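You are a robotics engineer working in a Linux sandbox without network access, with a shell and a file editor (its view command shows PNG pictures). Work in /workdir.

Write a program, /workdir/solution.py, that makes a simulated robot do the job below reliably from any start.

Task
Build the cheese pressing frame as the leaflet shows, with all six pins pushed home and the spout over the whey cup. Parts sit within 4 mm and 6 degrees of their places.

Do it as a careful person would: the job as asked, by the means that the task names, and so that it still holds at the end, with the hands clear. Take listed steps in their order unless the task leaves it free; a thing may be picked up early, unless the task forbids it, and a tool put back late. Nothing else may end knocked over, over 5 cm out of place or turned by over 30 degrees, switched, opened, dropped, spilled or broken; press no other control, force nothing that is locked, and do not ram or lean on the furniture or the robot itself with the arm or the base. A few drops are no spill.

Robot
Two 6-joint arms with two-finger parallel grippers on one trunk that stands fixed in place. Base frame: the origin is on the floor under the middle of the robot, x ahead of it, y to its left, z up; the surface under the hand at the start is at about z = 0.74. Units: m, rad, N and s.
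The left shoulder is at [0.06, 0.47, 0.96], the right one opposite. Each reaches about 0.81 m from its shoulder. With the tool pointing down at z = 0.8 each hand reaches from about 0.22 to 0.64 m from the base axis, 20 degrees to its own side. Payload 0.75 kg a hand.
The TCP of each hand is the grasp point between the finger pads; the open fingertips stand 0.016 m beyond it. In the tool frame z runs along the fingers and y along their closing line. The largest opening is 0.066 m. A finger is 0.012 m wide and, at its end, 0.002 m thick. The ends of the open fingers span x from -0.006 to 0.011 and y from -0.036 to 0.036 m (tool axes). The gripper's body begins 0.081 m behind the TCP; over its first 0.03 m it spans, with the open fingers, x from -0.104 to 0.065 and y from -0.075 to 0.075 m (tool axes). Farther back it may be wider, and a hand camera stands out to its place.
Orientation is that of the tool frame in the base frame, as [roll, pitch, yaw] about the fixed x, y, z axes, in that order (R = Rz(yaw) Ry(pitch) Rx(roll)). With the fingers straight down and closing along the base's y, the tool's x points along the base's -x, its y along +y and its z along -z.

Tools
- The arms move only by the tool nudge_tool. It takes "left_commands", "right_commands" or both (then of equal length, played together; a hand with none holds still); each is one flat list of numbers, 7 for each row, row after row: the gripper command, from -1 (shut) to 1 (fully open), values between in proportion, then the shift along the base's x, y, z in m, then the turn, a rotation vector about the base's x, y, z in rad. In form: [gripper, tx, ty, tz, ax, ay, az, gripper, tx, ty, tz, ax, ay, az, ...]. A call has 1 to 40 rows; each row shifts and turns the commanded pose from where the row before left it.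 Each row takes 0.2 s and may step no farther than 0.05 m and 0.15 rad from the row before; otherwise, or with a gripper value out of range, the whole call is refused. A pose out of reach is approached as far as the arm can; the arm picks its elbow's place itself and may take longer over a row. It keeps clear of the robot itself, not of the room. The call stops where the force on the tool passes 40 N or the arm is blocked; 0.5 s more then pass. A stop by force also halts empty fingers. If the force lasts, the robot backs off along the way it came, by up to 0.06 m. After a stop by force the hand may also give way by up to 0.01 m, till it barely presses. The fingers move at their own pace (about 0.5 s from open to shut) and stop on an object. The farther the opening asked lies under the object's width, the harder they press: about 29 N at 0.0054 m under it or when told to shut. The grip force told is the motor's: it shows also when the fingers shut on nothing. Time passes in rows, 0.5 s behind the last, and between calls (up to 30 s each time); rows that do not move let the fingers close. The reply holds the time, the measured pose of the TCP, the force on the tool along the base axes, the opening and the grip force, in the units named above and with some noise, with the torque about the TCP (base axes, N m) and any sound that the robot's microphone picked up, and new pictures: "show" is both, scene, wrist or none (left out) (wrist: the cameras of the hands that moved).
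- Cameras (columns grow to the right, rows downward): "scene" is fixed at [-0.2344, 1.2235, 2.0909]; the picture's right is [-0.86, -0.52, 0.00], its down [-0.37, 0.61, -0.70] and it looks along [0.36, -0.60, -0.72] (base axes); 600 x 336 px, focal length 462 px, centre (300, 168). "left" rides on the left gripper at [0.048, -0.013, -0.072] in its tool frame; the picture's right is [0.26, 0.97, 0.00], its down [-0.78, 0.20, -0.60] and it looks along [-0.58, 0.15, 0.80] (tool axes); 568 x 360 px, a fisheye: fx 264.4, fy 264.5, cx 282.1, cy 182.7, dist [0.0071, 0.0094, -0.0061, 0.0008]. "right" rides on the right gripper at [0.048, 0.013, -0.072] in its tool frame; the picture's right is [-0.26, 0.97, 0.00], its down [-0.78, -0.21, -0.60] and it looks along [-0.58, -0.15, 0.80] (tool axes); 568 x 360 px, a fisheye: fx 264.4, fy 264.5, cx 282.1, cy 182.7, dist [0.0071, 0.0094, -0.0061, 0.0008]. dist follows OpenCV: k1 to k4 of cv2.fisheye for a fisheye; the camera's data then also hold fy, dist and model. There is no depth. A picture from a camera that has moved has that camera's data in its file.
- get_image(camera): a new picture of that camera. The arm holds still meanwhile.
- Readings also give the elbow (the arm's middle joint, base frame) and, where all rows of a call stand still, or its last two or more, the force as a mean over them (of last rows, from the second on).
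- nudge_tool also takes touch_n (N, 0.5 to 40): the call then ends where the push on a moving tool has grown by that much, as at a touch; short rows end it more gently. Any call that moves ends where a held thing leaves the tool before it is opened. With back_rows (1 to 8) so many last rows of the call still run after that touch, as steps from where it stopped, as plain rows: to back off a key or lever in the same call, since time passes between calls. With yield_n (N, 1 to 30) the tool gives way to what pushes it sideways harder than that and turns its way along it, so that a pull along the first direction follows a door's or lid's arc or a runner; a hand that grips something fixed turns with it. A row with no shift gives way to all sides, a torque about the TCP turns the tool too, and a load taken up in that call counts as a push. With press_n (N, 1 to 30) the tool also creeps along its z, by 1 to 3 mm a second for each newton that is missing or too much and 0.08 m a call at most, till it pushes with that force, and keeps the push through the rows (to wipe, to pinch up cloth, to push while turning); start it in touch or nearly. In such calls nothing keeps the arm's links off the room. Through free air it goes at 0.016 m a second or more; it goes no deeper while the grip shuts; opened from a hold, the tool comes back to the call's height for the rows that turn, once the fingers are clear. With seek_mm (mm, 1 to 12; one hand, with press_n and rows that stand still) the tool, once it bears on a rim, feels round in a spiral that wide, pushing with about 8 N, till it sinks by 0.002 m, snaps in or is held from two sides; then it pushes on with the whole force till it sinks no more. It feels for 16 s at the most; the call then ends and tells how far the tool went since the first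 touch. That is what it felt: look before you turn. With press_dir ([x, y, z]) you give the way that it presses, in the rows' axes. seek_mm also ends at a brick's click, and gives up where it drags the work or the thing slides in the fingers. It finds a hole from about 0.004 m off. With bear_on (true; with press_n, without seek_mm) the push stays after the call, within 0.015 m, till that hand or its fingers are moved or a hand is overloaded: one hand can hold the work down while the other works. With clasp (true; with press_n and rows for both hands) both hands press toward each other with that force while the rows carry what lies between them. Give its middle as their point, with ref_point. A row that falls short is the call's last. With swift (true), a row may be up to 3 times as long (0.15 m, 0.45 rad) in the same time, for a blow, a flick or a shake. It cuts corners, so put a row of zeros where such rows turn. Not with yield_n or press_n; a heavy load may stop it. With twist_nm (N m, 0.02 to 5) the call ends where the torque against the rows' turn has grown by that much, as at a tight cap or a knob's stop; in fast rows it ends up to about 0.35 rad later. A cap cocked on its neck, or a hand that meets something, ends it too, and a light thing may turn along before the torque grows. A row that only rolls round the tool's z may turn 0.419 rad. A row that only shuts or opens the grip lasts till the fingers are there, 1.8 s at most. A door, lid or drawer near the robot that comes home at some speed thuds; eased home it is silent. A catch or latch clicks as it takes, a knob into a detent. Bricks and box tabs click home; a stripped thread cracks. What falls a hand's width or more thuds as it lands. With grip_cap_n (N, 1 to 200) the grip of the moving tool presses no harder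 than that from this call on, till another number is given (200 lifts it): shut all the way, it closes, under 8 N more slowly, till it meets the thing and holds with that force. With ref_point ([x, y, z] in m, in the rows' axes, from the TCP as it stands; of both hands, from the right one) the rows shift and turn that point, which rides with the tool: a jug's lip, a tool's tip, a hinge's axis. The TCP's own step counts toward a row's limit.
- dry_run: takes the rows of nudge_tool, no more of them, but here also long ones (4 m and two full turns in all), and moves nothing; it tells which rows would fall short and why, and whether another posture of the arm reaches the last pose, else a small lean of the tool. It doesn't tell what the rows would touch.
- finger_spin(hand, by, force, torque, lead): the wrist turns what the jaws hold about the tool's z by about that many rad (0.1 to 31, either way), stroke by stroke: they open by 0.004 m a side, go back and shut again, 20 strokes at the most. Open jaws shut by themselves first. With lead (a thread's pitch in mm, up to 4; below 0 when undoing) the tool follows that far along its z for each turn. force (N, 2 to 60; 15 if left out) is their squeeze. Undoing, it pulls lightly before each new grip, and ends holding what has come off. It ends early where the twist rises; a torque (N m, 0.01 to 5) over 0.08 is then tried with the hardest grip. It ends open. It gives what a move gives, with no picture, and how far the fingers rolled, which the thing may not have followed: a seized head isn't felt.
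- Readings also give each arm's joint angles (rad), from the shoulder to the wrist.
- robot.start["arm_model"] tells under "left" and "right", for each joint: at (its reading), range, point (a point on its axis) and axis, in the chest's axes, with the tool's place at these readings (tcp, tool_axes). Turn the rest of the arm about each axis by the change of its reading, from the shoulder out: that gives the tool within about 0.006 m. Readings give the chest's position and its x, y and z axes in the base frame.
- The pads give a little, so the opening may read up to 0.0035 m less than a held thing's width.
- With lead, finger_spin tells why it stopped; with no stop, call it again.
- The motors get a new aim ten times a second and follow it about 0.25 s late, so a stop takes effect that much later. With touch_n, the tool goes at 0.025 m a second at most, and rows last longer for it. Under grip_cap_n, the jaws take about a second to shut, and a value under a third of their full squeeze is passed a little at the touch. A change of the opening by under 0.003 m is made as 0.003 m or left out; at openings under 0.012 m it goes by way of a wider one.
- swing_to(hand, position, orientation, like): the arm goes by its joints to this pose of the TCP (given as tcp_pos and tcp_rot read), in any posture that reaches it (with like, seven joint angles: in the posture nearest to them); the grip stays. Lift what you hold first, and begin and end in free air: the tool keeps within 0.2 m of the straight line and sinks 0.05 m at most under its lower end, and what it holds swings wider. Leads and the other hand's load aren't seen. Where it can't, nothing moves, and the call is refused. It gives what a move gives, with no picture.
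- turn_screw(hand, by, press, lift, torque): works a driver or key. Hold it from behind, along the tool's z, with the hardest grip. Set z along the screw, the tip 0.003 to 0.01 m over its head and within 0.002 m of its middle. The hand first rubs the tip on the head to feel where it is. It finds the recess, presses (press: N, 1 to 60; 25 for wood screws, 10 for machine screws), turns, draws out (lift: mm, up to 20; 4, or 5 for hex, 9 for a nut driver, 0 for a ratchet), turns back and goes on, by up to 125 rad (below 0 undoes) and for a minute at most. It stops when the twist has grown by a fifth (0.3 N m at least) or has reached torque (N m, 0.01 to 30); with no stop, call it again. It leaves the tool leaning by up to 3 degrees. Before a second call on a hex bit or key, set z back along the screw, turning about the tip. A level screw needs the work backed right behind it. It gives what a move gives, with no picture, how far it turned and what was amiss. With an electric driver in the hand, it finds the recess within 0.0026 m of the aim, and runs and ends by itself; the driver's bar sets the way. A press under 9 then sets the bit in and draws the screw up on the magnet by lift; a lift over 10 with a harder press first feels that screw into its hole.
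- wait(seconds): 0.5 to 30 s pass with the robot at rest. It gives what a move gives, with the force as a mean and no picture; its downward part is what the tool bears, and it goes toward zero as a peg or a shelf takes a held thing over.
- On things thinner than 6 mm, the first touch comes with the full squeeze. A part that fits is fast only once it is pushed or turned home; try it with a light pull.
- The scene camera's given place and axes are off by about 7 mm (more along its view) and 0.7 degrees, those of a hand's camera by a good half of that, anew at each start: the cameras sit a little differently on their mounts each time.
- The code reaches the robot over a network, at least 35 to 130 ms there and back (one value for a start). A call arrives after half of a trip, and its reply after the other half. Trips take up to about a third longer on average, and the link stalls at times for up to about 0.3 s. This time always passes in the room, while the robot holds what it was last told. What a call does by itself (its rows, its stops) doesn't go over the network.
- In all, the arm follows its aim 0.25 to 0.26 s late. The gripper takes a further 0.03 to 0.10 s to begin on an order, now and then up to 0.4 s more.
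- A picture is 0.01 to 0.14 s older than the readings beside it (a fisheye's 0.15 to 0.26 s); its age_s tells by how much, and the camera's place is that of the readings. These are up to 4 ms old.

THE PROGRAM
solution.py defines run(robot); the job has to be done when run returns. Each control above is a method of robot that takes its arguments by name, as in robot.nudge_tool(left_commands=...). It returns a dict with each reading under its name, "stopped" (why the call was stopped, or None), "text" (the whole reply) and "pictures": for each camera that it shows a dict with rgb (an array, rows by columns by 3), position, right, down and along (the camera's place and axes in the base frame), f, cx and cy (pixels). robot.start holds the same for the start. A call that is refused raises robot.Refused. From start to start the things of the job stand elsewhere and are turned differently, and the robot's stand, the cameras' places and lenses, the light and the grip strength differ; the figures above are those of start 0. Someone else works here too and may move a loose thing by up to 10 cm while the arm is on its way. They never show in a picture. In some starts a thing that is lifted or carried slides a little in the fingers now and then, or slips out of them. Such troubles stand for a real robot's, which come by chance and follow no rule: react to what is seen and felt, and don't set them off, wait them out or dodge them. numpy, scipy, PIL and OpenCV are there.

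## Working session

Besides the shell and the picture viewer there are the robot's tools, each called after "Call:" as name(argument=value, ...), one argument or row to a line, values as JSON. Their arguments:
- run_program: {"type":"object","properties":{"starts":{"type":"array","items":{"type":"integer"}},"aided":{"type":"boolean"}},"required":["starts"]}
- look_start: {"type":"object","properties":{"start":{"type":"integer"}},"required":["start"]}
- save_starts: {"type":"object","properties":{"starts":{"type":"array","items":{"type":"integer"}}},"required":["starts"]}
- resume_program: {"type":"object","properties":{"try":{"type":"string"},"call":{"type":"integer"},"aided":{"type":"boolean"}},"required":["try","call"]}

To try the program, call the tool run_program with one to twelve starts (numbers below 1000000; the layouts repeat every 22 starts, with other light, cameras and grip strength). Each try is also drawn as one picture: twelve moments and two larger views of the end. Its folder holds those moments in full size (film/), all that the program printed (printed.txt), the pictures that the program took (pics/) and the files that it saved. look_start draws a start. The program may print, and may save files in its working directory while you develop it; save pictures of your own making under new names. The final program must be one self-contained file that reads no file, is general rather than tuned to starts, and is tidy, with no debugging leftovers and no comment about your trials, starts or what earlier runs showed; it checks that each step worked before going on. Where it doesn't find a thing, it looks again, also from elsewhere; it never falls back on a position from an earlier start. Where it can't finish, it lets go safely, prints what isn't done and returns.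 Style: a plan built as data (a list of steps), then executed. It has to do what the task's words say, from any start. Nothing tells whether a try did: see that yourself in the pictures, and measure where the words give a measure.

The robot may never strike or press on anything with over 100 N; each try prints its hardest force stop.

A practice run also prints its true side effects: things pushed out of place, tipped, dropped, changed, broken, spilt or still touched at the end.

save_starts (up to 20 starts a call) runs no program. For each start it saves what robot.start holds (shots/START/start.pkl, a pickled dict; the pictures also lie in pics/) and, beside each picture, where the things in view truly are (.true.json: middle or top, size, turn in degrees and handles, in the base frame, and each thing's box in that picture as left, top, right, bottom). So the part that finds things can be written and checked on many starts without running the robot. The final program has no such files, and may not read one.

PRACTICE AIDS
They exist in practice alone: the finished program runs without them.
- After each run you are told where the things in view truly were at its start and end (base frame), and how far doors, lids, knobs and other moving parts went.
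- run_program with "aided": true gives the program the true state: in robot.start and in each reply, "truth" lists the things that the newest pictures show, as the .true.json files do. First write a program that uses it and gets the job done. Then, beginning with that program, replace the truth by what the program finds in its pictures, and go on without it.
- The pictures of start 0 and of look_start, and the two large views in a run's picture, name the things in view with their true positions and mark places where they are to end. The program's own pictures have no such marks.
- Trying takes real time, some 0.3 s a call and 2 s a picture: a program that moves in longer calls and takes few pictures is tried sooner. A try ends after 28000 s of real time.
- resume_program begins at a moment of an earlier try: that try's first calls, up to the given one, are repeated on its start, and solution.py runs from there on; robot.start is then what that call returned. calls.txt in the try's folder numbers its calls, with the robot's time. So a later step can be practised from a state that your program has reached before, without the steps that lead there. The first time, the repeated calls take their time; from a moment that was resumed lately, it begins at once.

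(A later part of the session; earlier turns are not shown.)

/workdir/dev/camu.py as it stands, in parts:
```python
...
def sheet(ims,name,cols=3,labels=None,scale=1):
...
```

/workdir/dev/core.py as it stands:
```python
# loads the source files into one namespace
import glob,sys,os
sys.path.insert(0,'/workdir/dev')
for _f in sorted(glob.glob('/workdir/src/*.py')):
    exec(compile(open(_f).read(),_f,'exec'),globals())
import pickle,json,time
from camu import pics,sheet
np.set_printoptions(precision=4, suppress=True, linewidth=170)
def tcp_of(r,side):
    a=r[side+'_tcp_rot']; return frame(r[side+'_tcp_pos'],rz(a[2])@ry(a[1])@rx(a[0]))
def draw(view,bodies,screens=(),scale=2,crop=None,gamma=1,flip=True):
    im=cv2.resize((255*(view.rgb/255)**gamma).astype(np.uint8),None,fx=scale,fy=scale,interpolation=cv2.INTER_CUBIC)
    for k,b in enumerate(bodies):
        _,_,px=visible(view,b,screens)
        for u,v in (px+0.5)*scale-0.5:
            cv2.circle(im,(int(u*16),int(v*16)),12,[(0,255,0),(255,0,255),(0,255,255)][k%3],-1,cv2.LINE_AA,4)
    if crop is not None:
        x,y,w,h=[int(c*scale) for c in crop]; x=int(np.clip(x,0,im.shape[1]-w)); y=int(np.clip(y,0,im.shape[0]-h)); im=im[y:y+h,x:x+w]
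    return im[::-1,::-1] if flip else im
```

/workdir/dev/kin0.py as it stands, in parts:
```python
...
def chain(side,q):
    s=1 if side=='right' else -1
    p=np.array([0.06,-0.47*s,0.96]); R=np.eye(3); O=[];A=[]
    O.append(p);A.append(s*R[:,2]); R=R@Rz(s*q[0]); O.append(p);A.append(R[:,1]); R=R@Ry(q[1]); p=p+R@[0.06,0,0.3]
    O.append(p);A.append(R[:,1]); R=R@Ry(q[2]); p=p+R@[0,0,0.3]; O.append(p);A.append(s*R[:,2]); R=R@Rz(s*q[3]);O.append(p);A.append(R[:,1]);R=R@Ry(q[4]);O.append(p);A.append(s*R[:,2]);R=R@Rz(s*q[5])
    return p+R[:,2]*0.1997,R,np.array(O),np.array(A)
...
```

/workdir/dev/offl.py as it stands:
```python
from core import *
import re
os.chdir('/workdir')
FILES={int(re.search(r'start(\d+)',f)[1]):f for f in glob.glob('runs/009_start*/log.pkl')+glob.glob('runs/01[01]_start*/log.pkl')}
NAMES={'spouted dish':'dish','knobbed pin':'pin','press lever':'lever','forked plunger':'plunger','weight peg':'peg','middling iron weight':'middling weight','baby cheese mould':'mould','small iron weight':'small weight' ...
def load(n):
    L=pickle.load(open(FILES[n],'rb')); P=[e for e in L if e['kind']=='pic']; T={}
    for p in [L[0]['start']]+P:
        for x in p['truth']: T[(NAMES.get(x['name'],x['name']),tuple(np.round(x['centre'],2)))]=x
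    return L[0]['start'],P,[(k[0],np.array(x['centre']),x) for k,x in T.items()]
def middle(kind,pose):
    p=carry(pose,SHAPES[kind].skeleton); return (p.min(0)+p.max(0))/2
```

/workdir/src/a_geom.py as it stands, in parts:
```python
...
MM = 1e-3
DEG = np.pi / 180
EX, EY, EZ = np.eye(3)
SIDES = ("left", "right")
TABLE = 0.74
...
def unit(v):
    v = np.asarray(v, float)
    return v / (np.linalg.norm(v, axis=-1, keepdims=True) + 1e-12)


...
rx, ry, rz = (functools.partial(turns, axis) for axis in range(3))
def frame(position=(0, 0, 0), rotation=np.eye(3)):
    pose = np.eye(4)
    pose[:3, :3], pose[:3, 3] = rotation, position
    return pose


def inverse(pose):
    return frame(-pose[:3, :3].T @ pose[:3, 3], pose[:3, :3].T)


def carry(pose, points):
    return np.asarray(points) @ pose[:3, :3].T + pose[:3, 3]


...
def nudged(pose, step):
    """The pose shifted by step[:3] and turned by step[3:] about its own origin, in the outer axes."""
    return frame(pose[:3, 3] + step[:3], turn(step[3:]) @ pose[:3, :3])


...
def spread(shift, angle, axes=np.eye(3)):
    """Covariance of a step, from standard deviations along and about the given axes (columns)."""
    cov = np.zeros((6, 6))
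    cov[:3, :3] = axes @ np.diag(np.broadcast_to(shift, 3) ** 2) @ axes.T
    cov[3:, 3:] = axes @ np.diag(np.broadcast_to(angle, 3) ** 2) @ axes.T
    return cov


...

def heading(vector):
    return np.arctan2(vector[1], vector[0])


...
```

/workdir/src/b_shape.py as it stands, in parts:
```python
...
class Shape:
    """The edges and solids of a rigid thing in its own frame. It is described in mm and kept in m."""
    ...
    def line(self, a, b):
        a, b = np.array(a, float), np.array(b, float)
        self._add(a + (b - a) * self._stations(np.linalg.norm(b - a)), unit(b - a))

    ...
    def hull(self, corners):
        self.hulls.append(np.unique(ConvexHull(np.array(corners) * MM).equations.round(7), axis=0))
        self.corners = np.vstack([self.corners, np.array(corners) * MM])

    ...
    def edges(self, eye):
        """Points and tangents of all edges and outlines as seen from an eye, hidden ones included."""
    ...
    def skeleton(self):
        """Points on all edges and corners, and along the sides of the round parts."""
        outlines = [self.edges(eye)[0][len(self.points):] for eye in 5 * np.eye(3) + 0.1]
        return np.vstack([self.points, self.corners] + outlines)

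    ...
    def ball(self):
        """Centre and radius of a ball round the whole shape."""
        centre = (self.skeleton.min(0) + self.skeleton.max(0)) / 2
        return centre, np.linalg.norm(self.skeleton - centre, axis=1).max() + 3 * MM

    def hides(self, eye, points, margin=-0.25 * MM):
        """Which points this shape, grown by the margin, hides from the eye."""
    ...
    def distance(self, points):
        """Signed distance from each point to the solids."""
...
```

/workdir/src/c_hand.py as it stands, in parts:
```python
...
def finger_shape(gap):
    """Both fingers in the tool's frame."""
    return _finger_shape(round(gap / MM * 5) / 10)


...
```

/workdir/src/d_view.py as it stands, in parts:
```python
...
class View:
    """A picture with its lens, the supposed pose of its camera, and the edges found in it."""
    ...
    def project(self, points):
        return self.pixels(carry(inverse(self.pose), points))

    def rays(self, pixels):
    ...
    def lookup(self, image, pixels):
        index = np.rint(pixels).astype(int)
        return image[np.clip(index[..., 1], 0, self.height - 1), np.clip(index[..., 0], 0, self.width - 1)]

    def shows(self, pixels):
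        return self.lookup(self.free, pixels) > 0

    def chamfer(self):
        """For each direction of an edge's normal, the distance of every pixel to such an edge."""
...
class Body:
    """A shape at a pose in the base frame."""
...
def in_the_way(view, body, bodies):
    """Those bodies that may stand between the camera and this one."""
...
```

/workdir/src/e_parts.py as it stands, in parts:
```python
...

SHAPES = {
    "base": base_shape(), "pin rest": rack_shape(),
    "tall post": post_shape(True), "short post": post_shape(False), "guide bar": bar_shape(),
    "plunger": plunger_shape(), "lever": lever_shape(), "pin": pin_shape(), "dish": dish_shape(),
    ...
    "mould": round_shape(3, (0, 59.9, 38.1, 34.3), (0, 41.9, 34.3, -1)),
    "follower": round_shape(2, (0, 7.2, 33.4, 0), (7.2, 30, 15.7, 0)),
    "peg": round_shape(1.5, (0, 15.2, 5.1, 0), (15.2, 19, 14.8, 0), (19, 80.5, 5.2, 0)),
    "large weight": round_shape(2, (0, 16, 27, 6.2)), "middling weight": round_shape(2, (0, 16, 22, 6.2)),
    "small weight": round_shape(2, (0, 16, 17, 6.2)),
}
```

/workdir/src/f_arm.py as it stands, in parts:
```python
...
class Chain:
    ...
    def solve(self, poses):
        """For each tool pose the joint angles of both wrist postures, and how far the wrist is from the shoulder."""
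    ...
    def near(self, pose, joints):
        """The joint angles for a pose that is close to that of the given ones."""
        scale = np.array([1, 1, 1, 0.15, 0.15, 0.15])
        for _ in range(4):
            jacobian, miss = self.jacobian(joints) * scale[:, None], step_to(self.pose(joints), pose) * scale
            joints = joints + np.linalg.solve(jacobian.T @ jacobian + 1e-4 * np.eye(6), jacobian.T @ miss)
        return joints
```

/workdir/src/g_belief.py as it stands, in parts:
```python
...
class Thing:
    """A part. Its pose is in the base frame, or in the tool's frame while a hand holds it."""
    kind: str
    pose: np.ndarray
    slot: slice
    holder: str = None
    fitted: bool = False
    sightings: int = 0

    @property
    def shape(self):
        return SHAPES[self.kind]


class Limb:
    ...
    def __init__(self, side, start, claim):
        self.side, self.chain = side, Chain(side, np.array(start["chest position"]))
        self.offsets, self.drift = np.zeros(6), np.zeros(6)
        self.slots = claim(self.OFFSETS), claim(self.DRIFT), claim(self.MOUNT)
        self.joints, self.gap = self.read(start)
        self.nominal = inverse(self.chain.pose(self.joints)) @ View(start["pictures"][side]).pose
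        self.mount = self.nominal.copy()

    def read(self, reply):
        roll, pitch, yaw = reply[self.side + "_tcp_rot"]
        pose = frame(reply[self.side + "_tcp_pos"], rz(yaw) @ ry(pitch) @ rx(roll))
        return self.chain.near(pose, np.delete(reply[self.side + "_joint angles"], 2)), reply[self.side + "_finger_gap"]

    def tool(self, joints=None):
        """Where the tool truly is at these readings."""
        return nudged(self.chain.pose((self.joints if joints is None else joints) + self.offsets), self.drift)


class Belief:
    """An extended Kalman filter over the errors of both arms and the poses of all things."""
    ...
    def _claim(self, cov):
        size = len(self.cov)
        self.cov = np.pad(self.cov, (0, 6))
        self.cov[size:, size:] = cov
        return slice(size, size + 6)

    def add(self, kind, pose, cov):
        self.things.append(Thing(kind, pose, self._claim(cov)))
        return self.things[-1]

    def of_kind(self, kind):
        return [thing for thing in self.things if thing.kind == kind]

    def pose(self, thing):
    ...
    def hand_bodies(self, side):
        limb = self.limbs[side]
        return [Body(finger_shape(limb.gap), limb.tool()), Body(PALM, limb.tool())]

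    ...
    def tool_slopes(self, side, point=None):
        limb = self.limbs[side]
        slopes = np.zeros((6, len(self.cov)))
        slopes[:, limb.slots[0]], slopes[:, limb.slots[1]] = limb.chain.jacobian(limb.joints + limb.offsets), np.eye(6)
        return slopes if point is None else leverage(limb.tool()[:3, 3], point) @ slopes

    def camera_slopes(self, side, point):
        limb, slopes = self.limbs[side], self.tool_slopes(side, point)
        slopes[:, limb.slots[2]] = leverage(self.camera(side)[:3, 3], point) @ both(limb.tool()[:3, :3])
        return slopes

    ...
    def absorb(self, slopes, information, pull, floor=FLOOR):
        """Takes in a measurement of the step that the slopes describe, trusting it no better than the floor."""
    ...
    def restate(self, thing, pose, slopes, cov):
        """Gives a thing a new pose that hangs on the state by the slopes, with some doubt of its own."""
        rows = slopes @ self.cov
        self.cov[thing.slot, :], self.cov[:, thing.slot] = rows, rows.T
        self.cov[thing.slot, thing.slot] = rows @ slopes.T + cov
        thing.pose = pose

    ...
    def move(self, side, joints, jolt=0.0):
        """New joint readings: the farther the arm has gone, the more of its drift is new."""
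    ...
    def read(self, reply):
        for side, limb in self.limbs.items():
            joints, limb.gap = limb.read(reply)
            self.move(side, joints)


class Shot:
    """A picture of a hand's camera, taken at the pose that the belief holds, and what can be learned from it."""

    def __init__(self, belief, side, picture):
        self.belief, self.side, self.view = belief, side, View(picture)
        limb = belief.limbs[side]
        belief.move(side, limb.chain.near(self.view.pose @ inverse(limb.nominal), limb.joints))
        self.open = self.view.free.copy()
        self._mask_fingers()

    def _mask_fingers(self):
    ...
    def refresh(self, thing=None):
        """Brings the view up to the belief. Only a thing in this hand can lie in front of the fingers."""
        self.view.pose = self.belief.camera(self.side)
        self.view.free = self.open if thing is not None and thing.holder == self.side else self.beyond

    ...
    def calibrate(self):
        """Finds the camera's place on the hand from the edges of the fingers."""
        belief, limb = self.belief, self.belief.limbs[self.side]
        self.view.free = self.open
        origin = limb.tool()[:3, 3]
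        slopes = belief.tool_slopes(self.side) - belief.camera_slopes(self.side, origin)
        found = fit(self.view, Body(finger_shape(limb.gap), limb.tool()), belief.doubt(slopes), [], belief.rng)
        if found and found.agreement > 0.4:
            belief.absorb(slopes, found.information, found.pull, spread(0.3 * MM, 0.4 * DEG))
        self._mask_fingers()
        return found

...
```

```bash
cd /workdir; python - <<'E'
p='src/e_parts.py'; s=open(p).read()
s=s.replace('''SHAPES = {
''','''def leaflet_shape():
    shape = Shape(6)
    corners = [(0, 210, 3), (0, -210, 3), (148, -210, 260), (148, 210, 260)]
    for k in range(4):
        shape.line(corners[k - 1], corners[k])
    shape.hull([(x + 1, y, z) for x, y, z in corners] + [(185, 210, 0), (185, -210, 0)])
    return shape


SHAPES = {
    "leaflet": leaflet_shape(), ''')
s=s.replace('''leaflet_shape(),     "base"''','''leaflet_shape(), "base"''')
open(p,'w').write(s)
p='src/g_belief.py'; s=open(p).read()
i=s.index('\n\nclass Shot:'); open(p,'w').write(s[:i])
E
cat > src/h_finder.py <<'E'


# ---------------------------------------------------------------- finding things

# Colours as warmth, greenness and lightness (logarithms; the table sets the white balance): means and spreads.
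COLOURS = {
    "white": ((0.0, 0.01, 0.3), (0.14, 0.07, 0.45)), "brown": ((0.53, 0.025, -0.3), (0.24, 0.06, 0.55)),
    "pale": ((0.5, 0.1, 0.05), (0.24, 0.07, 0.3)), "cheese": ((0.4, 0.14, 0.15), (0.25, 0.1, 0.4)),
    "blue": ((-0.78, 0.0, -0.15), (0.22, 0.08, 0.35)), "yellow": ((0.88, 0.3, -0.4), (0.35, 0.14, 0.5)),
    "dark": ((-0.02, 0.01, -0.7), (0.14, 0.06, 0.35)), "red": ((0.87, -0.32, -0.25), (0.3, 0.14, 0.45)),
}
LYING = np.array([[0, 0, 1.0], [1, 0, 0], [0, 1, 0]])


def scattered(features, count):
    """Indices of rows that lie far apart."""
    chosen, apart = [], np.full(len(features), np.inf)
    for _ in range(min(count, len(features))):
        chosen.append(int(np.argmax(apart)))
        apart = np.minimum(apart, np.linalg.norm(features - features[chosen[-1]], axis=1))
    return chosen


class Kind:
    """How a kind of thing looks, and how it lies on the table."""

    def __init__(self, name, colour, period, rotation=np.eye(3), count=1, coloured=lambda x, y, z: True):
        """After a turn by the period, in degrees, the thing looks the same; 0 if no turn needs to be tried."""
        self.name, self.shape, self.colour, self.period, self.count = name, SHAPES[name], colour, period * DEG, count
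        low, high = self.shape.skeleton.min(0), self.shape.skeleton.max(0)
        points = np.random.default_rng(0).uniform(low - 9 * MM, high + 9 * MM, (12000, 3))
        depth, painted = self.shape.distance(points), coloured(*points.T / MM)
        core, halo = points[painted & (depth < -1.2 * MM)], points[painted & (depth > 5 * MM) & (depth < 9 * MM)]
        self.core, self.halo = core[:40], halo[scattered(halo, 80)]
        turned = self.shape.skeleton @ rotation.T
        middle = (turned.min(0) + turned.max(0)) / 2
        self.resting = frame([-middle[0], -middle[1], -turned[:, 2].min()], rotation)

    def at(self, x, y, yaw):
        return frame([x, y, TABLE], rz(yaw)) @ self.resting

    @functools.cached_property
    def stencil(self):
        """Some of the level edges that show from above when it lies: their points and headings."""
        eye = carry(inverse(self.resting), [0.01, 0.02, 3.0])
        points, tangents = self.shape.edges(eye)
        keep = ~self.shape.hides(eye, points + self.resting[2, :3] * 0.6 * MM)
        points, tangents = carry(self.resting, points), tangents @ self.resting[:3, :3].T
        keep &= (np.abs(tangents[:, 2]) < 0.4) & (points[:, 2] > 0.5 * MM) & (points[:, 2] < 0.07)
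        points, headings = points[keep], np.arctan2(tangents[keep, 1], tangents[keep, 0])
        chosen = scattered(np.column_stack([points, 0.01 * np.cos(2 * headings), 0.01 * np.sin(2 * headings)]), 48)
        return points[chosen], headings[chosen]

    def yaws(self):
        reach = np.linalg.norm(self.stencil[0][:, :2], axis=1).max()
        count = max(1, int(self.period / min(0.006 / reach, 15 * DEG)))
        return np.arange(count) * self.period / count

    def doubt(self, wide):
        """How far its pose may differ from a supposed one on the table. Pins and the peg may lie on other things."""
        height, tilt = {"pin": (6 * MM, 10 * DEG), "peg": (3 * MM, 0.5 * DEG),
                        "leaflet": (2 * MM, 1 * DEG)}.get(self.name, (0.3 * MM, 0.3 * DEG))
        return spread([wide, wide, height], [tilt, tilt, wide / MM * DEG])


KINDS = {kind.name: kind for kind in (
    Kind("base", "brown", 360, coloured=lambda x, y, z: (z < 18) & (x > -64)),
    Kind("leaflet", "white", 0, coloured=lambda x, y, z: (z < 60) & (x < 0.58 * z + 12)),
    Kind("pin rest", "white", 360), Kind("guide bar", "brown", 180), Kind("lever", "brown", 360),
    Kind("tall post", "pale", 360, LYING), Kind("short post", "pale", 360, LYING), Kind("plunger", "white", 360, LYING),
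    Kind("dish", "white", 360), Kind("mould", "cheese", 0, coloured=lambda x, y, z: (z > 34) & (np.hypot(x, y) < 18)),
    Kind("follower", "blue", 0), Kind("cup", "yellow", 0), Kind("peg", "yellow", 0), Kind("large weight", "dark", 0),
    Kind("middling weight", "dark", 0), Kind("small weight", "dark", 0),
    Kind("pin", "red", 360, count=6, coloured=lambda x, y, z: x < -2),
)}


class Overhead:
    """A view laid flat at a few levels, telling how near each cell is to an edge of each heading."""

    CELL, HEADINGS, BORDER = 3 * MM, 12, 76
    LEVELS = np.array([5, 11, 18, 27, 40, 58]) * MM

    def __init__(self, shot):
        self.shot, self.view = shot, shot.view
        centre = self.view.pose[:2, 3] + 0.3 * self.view.pose[:2, 2]
        self.xs, self.ys = (np.arange(max(c - 0.38, low), min(c + 0.38, high), self.CELL)
                            for c, low, high in zip(centre, (0.1, -0.75), (0.95, 0.8)))
        self.grid = np.stack(np.meshgrid(self.xs, self.ys, [TABLE], indexing="ij"), -1)[:, :, 0]
        self.pixels = [self.view.project(self.grid + EZ * level) for level in self.LEVELS]
        self.nearness, self.likeness = functools.cache(self._nearness), functools.cache(self._likeness)

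    def _nearness(self, level):
        view, pixels = self.view, self.pixels[level]
        along_x, along_y = np.gradient(pixels, axis=(0, 1))
        area = np.abs(along_x[..., 0] * along_y[..., 1] - along_x[..., 1] * along_y[..., 0])
        distances = view.lookup(view.chamfer().transpose(1, 2, 0), pixels)
        maps = []
        for angle in np.arange(self.HEADINGS) * np.pi / self.HEADINGS:
            tangent = np.cos(angle) * along_x + np.sin(angle) * along_y
            bins = np.rint(np.arctan2(tangent[..., :1], -tangent[..., 1:]) / np.pi * View.BINS).astype(int) % View.BINS
            width = np.maximum(0.8 * area / (np.linalg.norm(tangent, axis=-1) + 1e-9), 1.1)
            maps.append(np.exp(-0.5 * (np.take_along_axis(distances, bins, 2)[..., 0] / width) ** 2))
        maps = np.array(maps, np.float32)
        return np.pad((maps - 0.5 * maps.mean(0)) * view.shows(pixels), ((0, 0), (self.BORDER,) * 2, (self.BORDER,) * 2))

    def _likeness(self, level, colour):
        pixels = self.pixels[level]
        return np.pad((self.shot.likeness(pixels, colour) * self.view.shows(pixels)).astype(np.float32), self.BORDER)

    def propose(self, kind, count):
        """The best few poses for a kind of thing lying on the table."""
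        (points, headings), core = kind.stencil, carry(kind.resting, kind.core[:16])
        levels, core_levels = (np.abs(p[:, 2:] - self.LEVELS).argmin(1) for p in (points, core))
        rows, columns = self.grid.shape[:2]
        best, best_yaw = np.zeros((rows, columns), np.float32), np.zeros((rows, columns))
        for yaw in kind.yaws():
            cells, core_cells = (np.rint(p @ rz(yaw)[:2].T / self.CELL).astype(int) + self.BORDER for p in (points, core))
            bins = np.rint((headings + yaw) / np.pi * self.HEADINGS).astype(int) % self.HEADINGS
            edge = sum(self.nearness(level)[k, i:i + rows, j:j + columns] for level, k, (i, j) in zip(levels, bins, cells))
            fill = sum(self.likeness(level, kind.colour)[i:i + rows, j:j + columns] for level, (i, j) in zip(core_levels, core_cells))
            score = edge / len(points) * np.minimum(fill / len(core) / 0.4, 1)
            best_yaw[score > best] = yaw
            np.maximum(best, score, out=best)
        for _ in range(count):
            i, j = np.unravel_index(np.argmax(best), best.shape)
            if best[i, j] < 0.18:
                return
            best[max(i - 3, 0):i + 4, max(j - 3, 0):j + 4] = 0
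            yield kind.at(self.xs[i], self.ys[j], best_yaw[i, j])


@dataclass
class Candidate:
    """A thing that a picture seems to show."""
    kind: Kind
    start: np.ndarray
    found: Fit
    whole: float
    merit: float

    @property
    def pose(self):
        return nudged(self.start, self.found.step)


class Shot:
    """A picture of a hand's camera, taken at the pose that the belief holds, and what can be learned from it."""

    def __init__(self, belief, side, picture):
        self.belief, self.side, self.view = belief, side, View(picture)
        limb = belief.limbs[side]
        belief.move(side, limb.chain.near(self.view.pose @ inverse(limb.nominal), limb.joints))
        self.open = self.view.free.copy()
        self._mask_fingers()
        red, green, blue = np.log(self.view.smooth + 10).transpose(2, 0, 1)
        self.tones = np.dstack([red - blue, green - (red + blue) / 2, (red + green + blue) / 3])
        table = (self.beyond > 0) & (red - blue < -0.12) & (np.abs(self.tones[..., 1]) < 0.12) & (blue > 4.5)
        if table.sum() > 6000:
            limb.table_tone = np.median(self.tones[table], axis=0)
        self.tones -= (limb.table_tone - (-0.31, 0.03, 0)) * (0.6, 0.6, 1)

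    def _mask_fingers(self):
        limb, view = self.belief.limbs[self.side], self.view
        view.pose = limb.mount
        grid = np.stack(np.meshgrid(np.arange(0.5, view.width, 2), np.arange(0.5, view.height, 2)), -1)
        eye = limb.mount[:3, 3]
        hidden = finger_shape(limb.gap).hides(eye, eye + 0.2 * view.rays(grid.reshape(-1, 2)), 0.6 * MM)
        hidden = cv2.resize(hidden.reshape(grid.shape[:2]).astype(np.uint8), (view.width, view.height))
        self.beyond = self.open & (1 - hidden)
        self.refresh()

    def refresh(self, thing=None):
        """Brings the view up to the belief. Only a thing in this hand can lie in front of the fingers."""
        self.view.pose = self.belief.camera(self.side)
        self.view.free = self.open if thing is not None and thing.holder == self.side else self.beyond

    def screens(self, but=None):
        belief = self.belief
        bodies = [Body(thing.shape, belief.pose(thing)) for thing in belief.things if thing is not but and not thing.lost]
        if but is not None and but.holder == self.side:
            bodies.append(belief.hand_bodies(self.side)[0])
        return bodies + belief.hand_bodies(other_side(self.side))

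    def likeness(self, pixels, colour):
        mean, wide = COLOURS[colour]
        return np.exp(-0.5 * (((self.view.lookup(self.tones, pixels) - mean) / wide) ** 2).sum(-1))

    def _in_sight(self, points, screens):
        seen, eye = self.view.shows(self.view.project(points)), self.view.pose[:3, 3]
        for screen in screens:
            into = inverse(screen.pose)
            seen &= ~screen.shape.hides(carry(into, eye), carry(into, points))
        return seen

    def colouring(self, kind, pose, screens):
        """How much of the thing is in sight, how well that has its colour, and how much the colour spills over."""
        body = Body(kind.shape, pose)
        screens = in_the_way(self.view, body, screens)
        core, halo = carry(pose, kind.core), carry(pose, kind.halo)
        seen = self._in_sight(core, screens)
        fill = self.likeness(self.view.project(core[seen]), kind.colour).mean() if seen.any() else 0.0
        whole = min(seen.mean(), self.view.shows(self.view.project(carry(pose, kind.shape.skeleton))).mean())
        beside = self._in_sight(halo, screens + [body])
        beside &= self._in_sight(halo + 2.5 * MM * unit(core.mean(0) - halo), [body])
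        spill = np.sort(self.likeness(self.view.project(halo[beside]), kind.colour))[-3:].mean() if beside.any() else 0.0
        return whole, fill, spill

    def calibrate(self):
        """Finds the camera's place on the hand from the edges of the fingers."""
        belief, limb = self.belief, self.belief.limbs[self.side]
        self.view.free = self.open
        slopes = belief.tool_slopes(self.side) - belief.camera_slopes(self.side, limb.tool()[:3, 3])
        found = fit(self.view, belief.hand_bodies(self.side)[0], belief.doubt(slopes), [], belief.rng)
        if found and found.agreement > 0.6:
            belief.absorb(slopes, found.information, found.pull, spread(0.3 * MM, 0.4 * DEG))
        self._mask_fingers()

    def track(self, thing, least=12):
        """Fits a known thing and learns from it. True if it shows, False if it should but does not, else None."""
        belief, pose, kind = self.belief, self.belief.pose(thing), KINDS[thing.kind]
        self.refresh(thing)
        slopes = belief.slopes(thing) - belief.camera_slopes(self.side, pose[:3, 3])
        prior, screens = belief.doubt(slopes), self.screens(thing)
        found = fit(self.view, Body(thing.shape, pose), prior, screens, belief.rng)
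        if found is None or found.extent < least:
            return None
        whole, fill, _ = self.colouring(kind, nudged(pose, found.step), screens)
        surprise = found.step @ np.linalg.solve(prior, found.step)
        thing.last = found.agreement, found.extent, whole, fill, surprise
        if found.agreement > 0.55 and surprise < 40 and (fill > 0.15 or whole < 0.3):
            belief.absorb(slopes, found.information, found.pull)
            thing.sightings += 1
            return True
        return False if whole > 0.7 else None

    def track_all(self):
        """Fits all things, the large and sure ones first, and returns what track() says of each."""
        things = [thing for thing in self.belief.things if not thing.lost]
        things.sort(key=lambda thing: (thing.kind != "base", thing.kind == "leaflet", -thing.shape.ball[1]))
        return {thing: self.track(thing) for thing in things}

    def candidates(self, overhead, kind):
        belief, screens = self.belief, self.screens()
        for pose in overhead.propose(kind, 2 * kind.count + 1):
            if belief.occupied(kind.name, pose, 4 * MM):
                continue
            camera = belief.doubt(belief.camera_slopes(self.side, pose[:3, 3]))
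            found = fit(self.view, Body(kind.shape, pose), camera + kind.doubt(30 * MM), screens, belief.rng,
                        camera + kind.doubt((8 if kind.name == "leaflet" else 2.5) * MM))
            if found and found.extent > 14:
                whole, fill, spill = self.colouring(kind, nudged(pose, found.step), screens)
                merit = found.agreement - max(0.45 - fill, 0) - 0.3 * max(spill - 0.4, 0) * (kind.colour != "white")
                yield Candidate(kind, pose, found, whole, merit)

    def discover(self, names, merit=0.7, whole=0.9):
        """Looks for missing things of these kinds and adds those that show clearly."""
        belief = self.belief
        self.refresh()
        names = [name for name in names if belief.missing(name)]
        overhead = Overhead(self)
        found = [one for name in names for one in self.candidates(overhead, KINDS[name])]
        for one in sorted(found, key=lambda one: -(one.merit - 0.55) * one.found.extent):
            name = one.kind.name
            needed = {"leaflet": 0.15, "pin rest": 0.6, "base": 0.6}.get(name, whole)
            if one.merit > merit and one.whole >= needed and belief.missing(name) and not belief.occupied(name, one.pose, 2 * MM):
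                thing = belief.add(name, one.start, one.kind.doubt(30 * MM))
                thing.last = one.merit, one.whole
                slopes = belief.slopes(thing) - belief.camera_slopes(self.side, one.start[:3, 3])
                belief.absorb(slopes, one.found.information, one.found.pull)
        self.refresh()
E
python - <<'E'
p='/workdir/src/g_belief.py'; s=open(p).read()
s=s.replace('''        self.things.append(Thing(kind, pose, self._claim(cov)))
        return self.things[-1]

    def of_kind(self, kind):
        return [thing for thing in self.things if thing.kind == kind]
''','''        """Enters a thing that has been found. It takes the place of the nearest lost one of its kind."""
        lost = [thing for thing in self.things if thing.kind == kind and thing.lost]
        if not lost:
            self.things.append(Thing(kind, pose, self._claim(cov)))
            return self.things[-1]
        thing = min(lost, key=lambda thing: np.linalg.norm(thing.pose[:3, 3] - pose[:3, 3]))
        thing.lost = False
        self.restate(thing, pose, np.zeros((6, len(self.cov))), cov)
        return thing

    def of_kind(self, kind):
        return [thing for thing in self.things if thing.kind == kind and not thing.lost]

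    def missing(self, kind):
        return KINDS[kind].count - len(self.of_kind(kind))

    def occupied(self, kind, pose, depth):
        """Whether a thing at this pose would lie deep in a known one."""
        core = carry(pose, KINDS[kind].core)
        for thing in self.things:
            if not thing.lost and not (thing.kind in ("base", "pin rest") and kind in ("pin", "peg")):
                distances = thing.shape.distance(carry(inverse(self.pose(thing)), core))
                if (distances < 0).mean() > 0.25 or distances.min() < -depth - 3 * MM:
                    return True
        return False
''')
s=s.replace('''    fitted: bool = False
''','''    fitted: bool = False
    lost: bool = False
''')
s=s.replace('''        self.mount = self.nominal.copy()
''','''        self.mount = self.nominal.copy()
        self.table_tone = np.array([-0.31, 0.03, 5.1])
''')
open(p,'w').write(s)
p='/workdir/src/a_geom.py'; s=open(p).read()
s=s.replace('''def heading(''','''def other_side(side):
    return SIDES[1 - SIDES.index(side)]


def heading(''')
open(p,'w').write(s)
E
cat > dev/surv.py <<'E'
from offl import *
def survey(n):
    st,P,T=load(n); b=Belief(st); shots=[]; bad=[]
    for i in (2,1,3,0,4,5,6,7,8,9,10,11):
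        e=P[i]; b.read(e['r']); s=Shot(b,e['side'],e['pic'])
        if i<4: s.calibrate()
        for th,ok in s.track_all().items():
            if ok is False: bad.append((i,th.kind,np.round(th.last,2).tolist()))
        s.discover(['base'],0.6); s.discover(KINDS); shots.append(s)
    return b,shots,T,bad
def mosaic(b,shots):
    Y,X=np.meshgrid(np.arange(0.8,-0.9,-0.003),np.arange(1.0,0.1,-0.003)); G=np.stack([X,Y,X*0+.745],-1); best=np.full(X.shape,9.); im=np.zeros(X.shape+(3,),np.uint8)
    for s in shots:
        v=s.view; px=v.project(G); d=np.linalg.norm(G-v.pose[:3,3],axis=-1)+9*~v.shows(px); m=d<best; best[m]=d[m]; im[m]=v.lookup(v.rgb,px)[m]
    for t in b.things:
        for p in carry(t.pose,t.shape.skeleton[::3]): im[int(np.clip((1-p[0])/.003+.5,0,299)),int(np.clip((.8-p[1])/.003+.5,0,566))]=(0,255,0) if t.kind!='pin' else (255,0,255)
    return im
if __name__=='__main__':
  for n in map(int,sys.argv[1:]):
    t0=time.time(); b,shots,T,bad=survey(n)
    off=[(t.kind,min((middle(t.kind,t.pose)-x[1] for x in T if x[0]==t.kind),key=np.linalg.norm)) for t in b.things if any(x[0]==t.kind for x in T)]
    m=np.median([o for k,o in off],0)
    print(n,'missing',{k:b.missing(k) for k in KINDS if b.missing(k)},'wrong',[(k,np.round(np.linalg.norm(o-m)*1e3)) for k,o in off if np.linalg.norm(o-m)>0.012],'bad',bad,round(time.time()-t0),flush=True)
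    cv2.imwrite(f'v/m{n}.png',mosaic(b,shots)[...,::-1]); pickle.dump((b,T),open(f'dev/bel{n}.pkl','wb'))
E
cat > dev/par.sh <<'E'
export OMP_NUM_THREADS=1 OPENBLAS_NUM_THREADS=1
(python $@ 22 23 24 25 26 27 28 29 30 31 > /tmp/o1 2>&1 &  python $@ 32 33 34 35 36 37 38 39 40 41 > /tmp/o2 2>&1; wait); cat /tmp/o1 /tmp/o2
E
bash dev/par.sh dev/surv.py | cut -c1-330
```

```text
22 missing {'tall post': 1, 'cup': 1} wrong [] bad [] 14
23 missing {'tall post': 1, 'follower': 1} wrong [('plunger', np.float64(12.0)), ('guide bar', np.float64(13.0)), ('short post', np.float64(14.0))] bad [(3, 'middling weight', [0.5, 38.98, 0.94, 0.57, 7.27]), (0, 'pin', [0.47, 40.56, 1.0, 0.84, 0.58]), (5, 'middling weight', [0.87, 55.91, 1.0, 0.78, 47.49])] 13
24 missing {'tall post': 1, 'mould': 1, 'follower': 1, 'pin': 1} wrong [('pin', np.float64(15.0))] bad [(0, 'pin', [0.42, 20.11, 1.0, 0.34, 0.06])] 14
25 missing {'tall post': 1, 'short post': 1, 'follower': 1, 'pin': 1} wrong [] bad [(3, 'large weight', [0.47, 51.76, 1.0, 0.81, 1.53]), (7, 'peg', [0.39, 26.05, 1.0, 0.76, 3.28])] 13
26 missing {'mould': 1, 'pin': 1} wrong [] bad [(3, 'cup', [0.37, 17.36, 0.88, 0.35, 0.1]), (0, 'pin', [0.24, 37.83, 1.0, 0.64, 0.09]), (4, 'short post', [0.8, 155.39, 1.0, 0.94, 54.72]), (4, 'cup', [0.41, 35.8, 1.0, 0.5, 1.89]), (10, 'short post', [0.28, 137.38, 1.0, 0.81, 1.36])] 11
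27 missing {'tall post': 1, 'follower': 1} wrong [] bad [] 12
28 missing {'tall post': 1, 'middling weight': 1} wrong [] bad [(3, 'peg', [0.42, 32.17, 1.0, 0.5, 5.74]), (0, 'pin', [0.41, 36.68, 1.0, 0.51, 0.3]), (11, 'peg', [0.31, 45.29, 1.0, 0.36, 0.54]), (11, 'pin', [0.45, 35.72, 1.0, 0.11, 0.88])] 14
29 missing {'tall post': 1, 'mould': 1, 'follower': 1, 'cup': 1} wrong [] bad [(11, 'pin', [0.52, 37.11, 1.0, 0.88, 1.66]), (11, 'middling weight', [0.54, 43.69, 0.91, 0.64, 0.76]), (11, 'small weight', [0.48, 43.23, 1.0, 0.76, 0.62])] 16
30 missing {'cup': 1, 'pin': 1} wrong [] bad [(11, 'pin', [0.55, 38.35, 1.0, 0.85, 1.82])] 14
31 missing {'tall post': 1, 'mould': 1, 'pin': 2} wrong [] bad [] 17
32 missing {} wrong [] bad [(0, 'middling weight', [0.48, 45.68, 0.75, 0.83, 0.25])] 11
33 missing {'tall post': 1, 'cup': 1} wrong [] bad [(4, 'short post', [0.11, 98.15, 1.0, 0.74, 0.29]), (9, 'small weight', [0.3, 33.54, 1.0, 0.72, 3.85]), (11, 'pin', [0.47, 35.32, 1.0, 0.69, 0.53]), (11, 'small weight', [0.36, 41.49, 1.0, 0.73, 2.42])] 13
34 missing {'tall post': 1, 'follower': 1, 'pin': 1} wrong [('short post', np.float64(64.0))] bad [(9, 'peg', [0.53, 39.08, 1.0, 0.61, 0.64]), (11, 'peg', [0.48, 38.62, 1.0, 0.47, 3.68])] 13
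35 missing {'follower': 1, 'pin': 1} wrong [] bad [(1, 'pin', [0.4, 32.25, 1.0, 0.02, 8.04])] 15
36 missing {'guide bar': 1, 'tall post': 1, 'follower': 1, 'pin': 1} wrong [('plunger', np.float64(13.0)), ('dish', np.float64(33.0)), ('short post', np.float64(15.0))] bad [] 15
37 missing {'mould': 1, 'pin': 1} wrong [('guide bar', np.float64(13.0))] bad [(4, 'guide bar', [0.24, 236.78, 1.0, 0.47, 0.45]), (8, 'guide bar', [0.4, 236.91, 0.92, 0.39, 3.31])] 14
38 missing {'follower': 1, 'peg': 1, 'middling weight': 1, 'small weight': 1, 'pin': 5} wrong [('plunger', np.float64(652.0))] bad [(3, 'plunger', [0.43, 54.63, 1.0, 0.24, 0.23])] 14
39 missing {'mould': 1, 'follower': 1} wrong [('pin', np.float64(12.0))] bad [(11, 'pin', [0.51, 34.02, 1.0, 0.56, 0.18])] 14
40 missing {'short post': 1, 'follower': 1, 'cup': 1} wrong [] bad [(3, 'pin', [0.53, 39.7, 1.0, 0.45, 0.33]), (0, 'pin', [0.4, 30.63, 1.0, 0.33, 0.3]), (6, 'tall post', [0.36, 158.68, 0.86, 0.19, 1.01]), (7, 'pin', [0.52, 36.11, 1.0, 0.38, 2.63]), (11, 'dish', [0.53, 98.8, 1.0, 0.64, 2.06]), (11, 'pin', [0.47, 35.44, 1.0, 0.62,
41 missing {'tall post': 1} wrong [('short post', np.float64(82.0))] bad [(0, 'short post', [0.43, 53.91, 0.99, 0.26, 0.86]), (6, 'short post', [0.31, 126.99, 1.0, 0.26, 0.48]), (8, 'short post', [0.31, 106.46, 0.82, 0.3, 0.03])] 15
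```

```bash
cd /workdir; sed -i 's/                yield Candidate(kind, pose, found, whole, merit)/                DEBUG(kind.name, pose, found, whole, fill, spill)\n&/' src/h_finder.py; sed -i 's/^import pickle,json,time/import pickle,json,time\nDBG=[]\nglobals().setdefault("DEBUG",lambda *a:DBG.append(a))/' dev/core.py
cat > dev/t.py <<'E'
from surv import *
for n in (22,27,29,38):
    DBG.clear(); b,shots,T,bad=survey(n)
    for k in KINDS:
        if b.missing(k):
            c=sorted([d for d in DBG if d[0]==k],key=lambda d:-d[2].agreement*(d[3]>0.6))[:4]
            print(n,k,[(np.round(middle(k,d[1])[:2],2).tolist(),np.round([d[2].agreement,*d[3:]],2).tolist()) for d in c])
sheet([cv2.imread(f'v/m{n}.png')[...,::-1] for n in (22,27,29,38,36,41,33,26,37)],'v/a.png',3)
E
python dev/t.py
```

```text
22 tall post [([0.63, 0.46], [0.85, 0.92, 0.67, 0.94]), ([0.64, 0.48], [0.72, 0.96, 0.61, 0.95]), ([0.63, 0.45], [0.71, 0.87, 0.67, 0.94]), ([0.55, 0.54], [0.67, 1.0, 0.57, 0.85])]
22 cup [([0.34, 0.38], [0.84, 0.94, 0.46, 0.88]), ([0.35, 0.39], [0.84, 0.94, 0.46, 0.88]), ([0.34, 0.38], [0.81, 0.78, 0.57, 0.76]), ([0.34, 0.39], [0.81, 0.95, 0.46, 0.86])]
27 tall post [([0.62, 0.53], [0.86, 1.0, 0.54, 0.93]), ([0.62, 0.55], [0.86, 1.0, 0.54, 0.93]), ([0.54, 0.58], [0.64, 1.0, 0.77, 0.92]), ([0.63, 0.52], [0.61, 0.92, 0.47, 0.93])]
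27 follower [([0.42, 0.02], [0.81, 1.0, 0.71, 0.96]), ([0.43, 0.03], [0.81, 1.0, 0.71, 0.96]), ([0.41, 0.01], [0.81, 1.0, 0.71, 0.96]), ([0.43, 0.02], [0.77, 0.88, 0.88, 1.0])]
29 tall post [([0.61, 0.45], [0.8, 0.62, 0.51, 0.92]), ([0.63, 0.43], [0.8, 0.9, 0.81, 0.89]), ([0.61, 0.46], [0.79, 0.72, 0.62, 0.94]), ([0.44, 0.48], [0.66, 1.0, 0.88, 0.94])]
29 mould [([0.69, -0.2], [0.91, 0.73, 0.8, 0.96]), ([0.7, -0.2], [0.86, 0.68, 0.94, 0.96]), ([0.69, -0.2], [0.85, 0.68, 0.94, 0.96]), ([0.67, -0.21], [0.85, 0.68, 0.94, 0.96])]
29 follower [([0.39, -0.01], [0.84, 1.0, 0.75, 0.96]), ([0.4, -0.0], [0.84, 1.0, 0.73, 0.96]), ([0.42, 0.0], [0.84, 1.0, 0.73, 0.96]), ([0.39, -0.0], [0.83, 0.84, 0.89, 0.99])]
29 cup [([0.37, 0.64], [0.79, 1.0, 0.44, 0.91]), ([0.37, 0.63], [0.79, 1.0, 0.45, 0.91]), ([0.37, 0.62], [0.79, 1.0, 0.45, 0.86]), ([0.37, 0.64], [0.78, 1.0, 0.44, 0.86])]
38 follower [([0.29, 0.15], [0.85, 0.8, 0.62, 0.95]), ([0.28, 0.16], [0.82, 1.0, 0.72, 0.99]), ([0.29, 0.14], [0.82, 1.0, 0.72, 0.99]), ([0.29, 0.13], [0.81, 1.0, 0.72, 0.99])]
38 peg [([0.5, 0.56], [0.41, 1.0, 0.44, 0.87]), ([0.51, 0.56], [0.4, 0.92, 0.32, 0.92]), ([0.53, 0.54], [0.36, 1.0, 0.28, 0.85]), ([0.51, 0.55], [0.35, 0.82, 0.25, 0.88])]
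38 middling weight [([0.89, 0.19], [0.59, 1.0, 0.2, 0.49]), ([0.75, 0.24], [0.58, 1.0, 0.23, 0.8]), ([0.74, 0.2], [0.56, 0.81, 0.28, 0.66]), ([0.7, -0.08], [0.54, 1.0, 0.59, 0.92])]
38 small weight [([0.56, -0.2], [0.85, 0.7, 0.83, 0.9]), ([0.89, 0.18], [0.68, 1.0, 0.26, 0.45]), ([0.74, 0.2], [0.63, 1.0, 0.3, 0.59]), ([0.75, 0.23], [0.58, 1.0, 0.29, 0.64])]
38 pin [([0.31, 0.29], [0.91, 1.0, 0.84, 0.97]), ([0.31, 0.31], [0.91, 1.0, 0.84, 0.97]), ([0.3, 0.29], [0.9, 1.0, 0.84, 0.97]), ([0.29, 0.24], [0.83, 1.0, 0.93, 0.96])]
```

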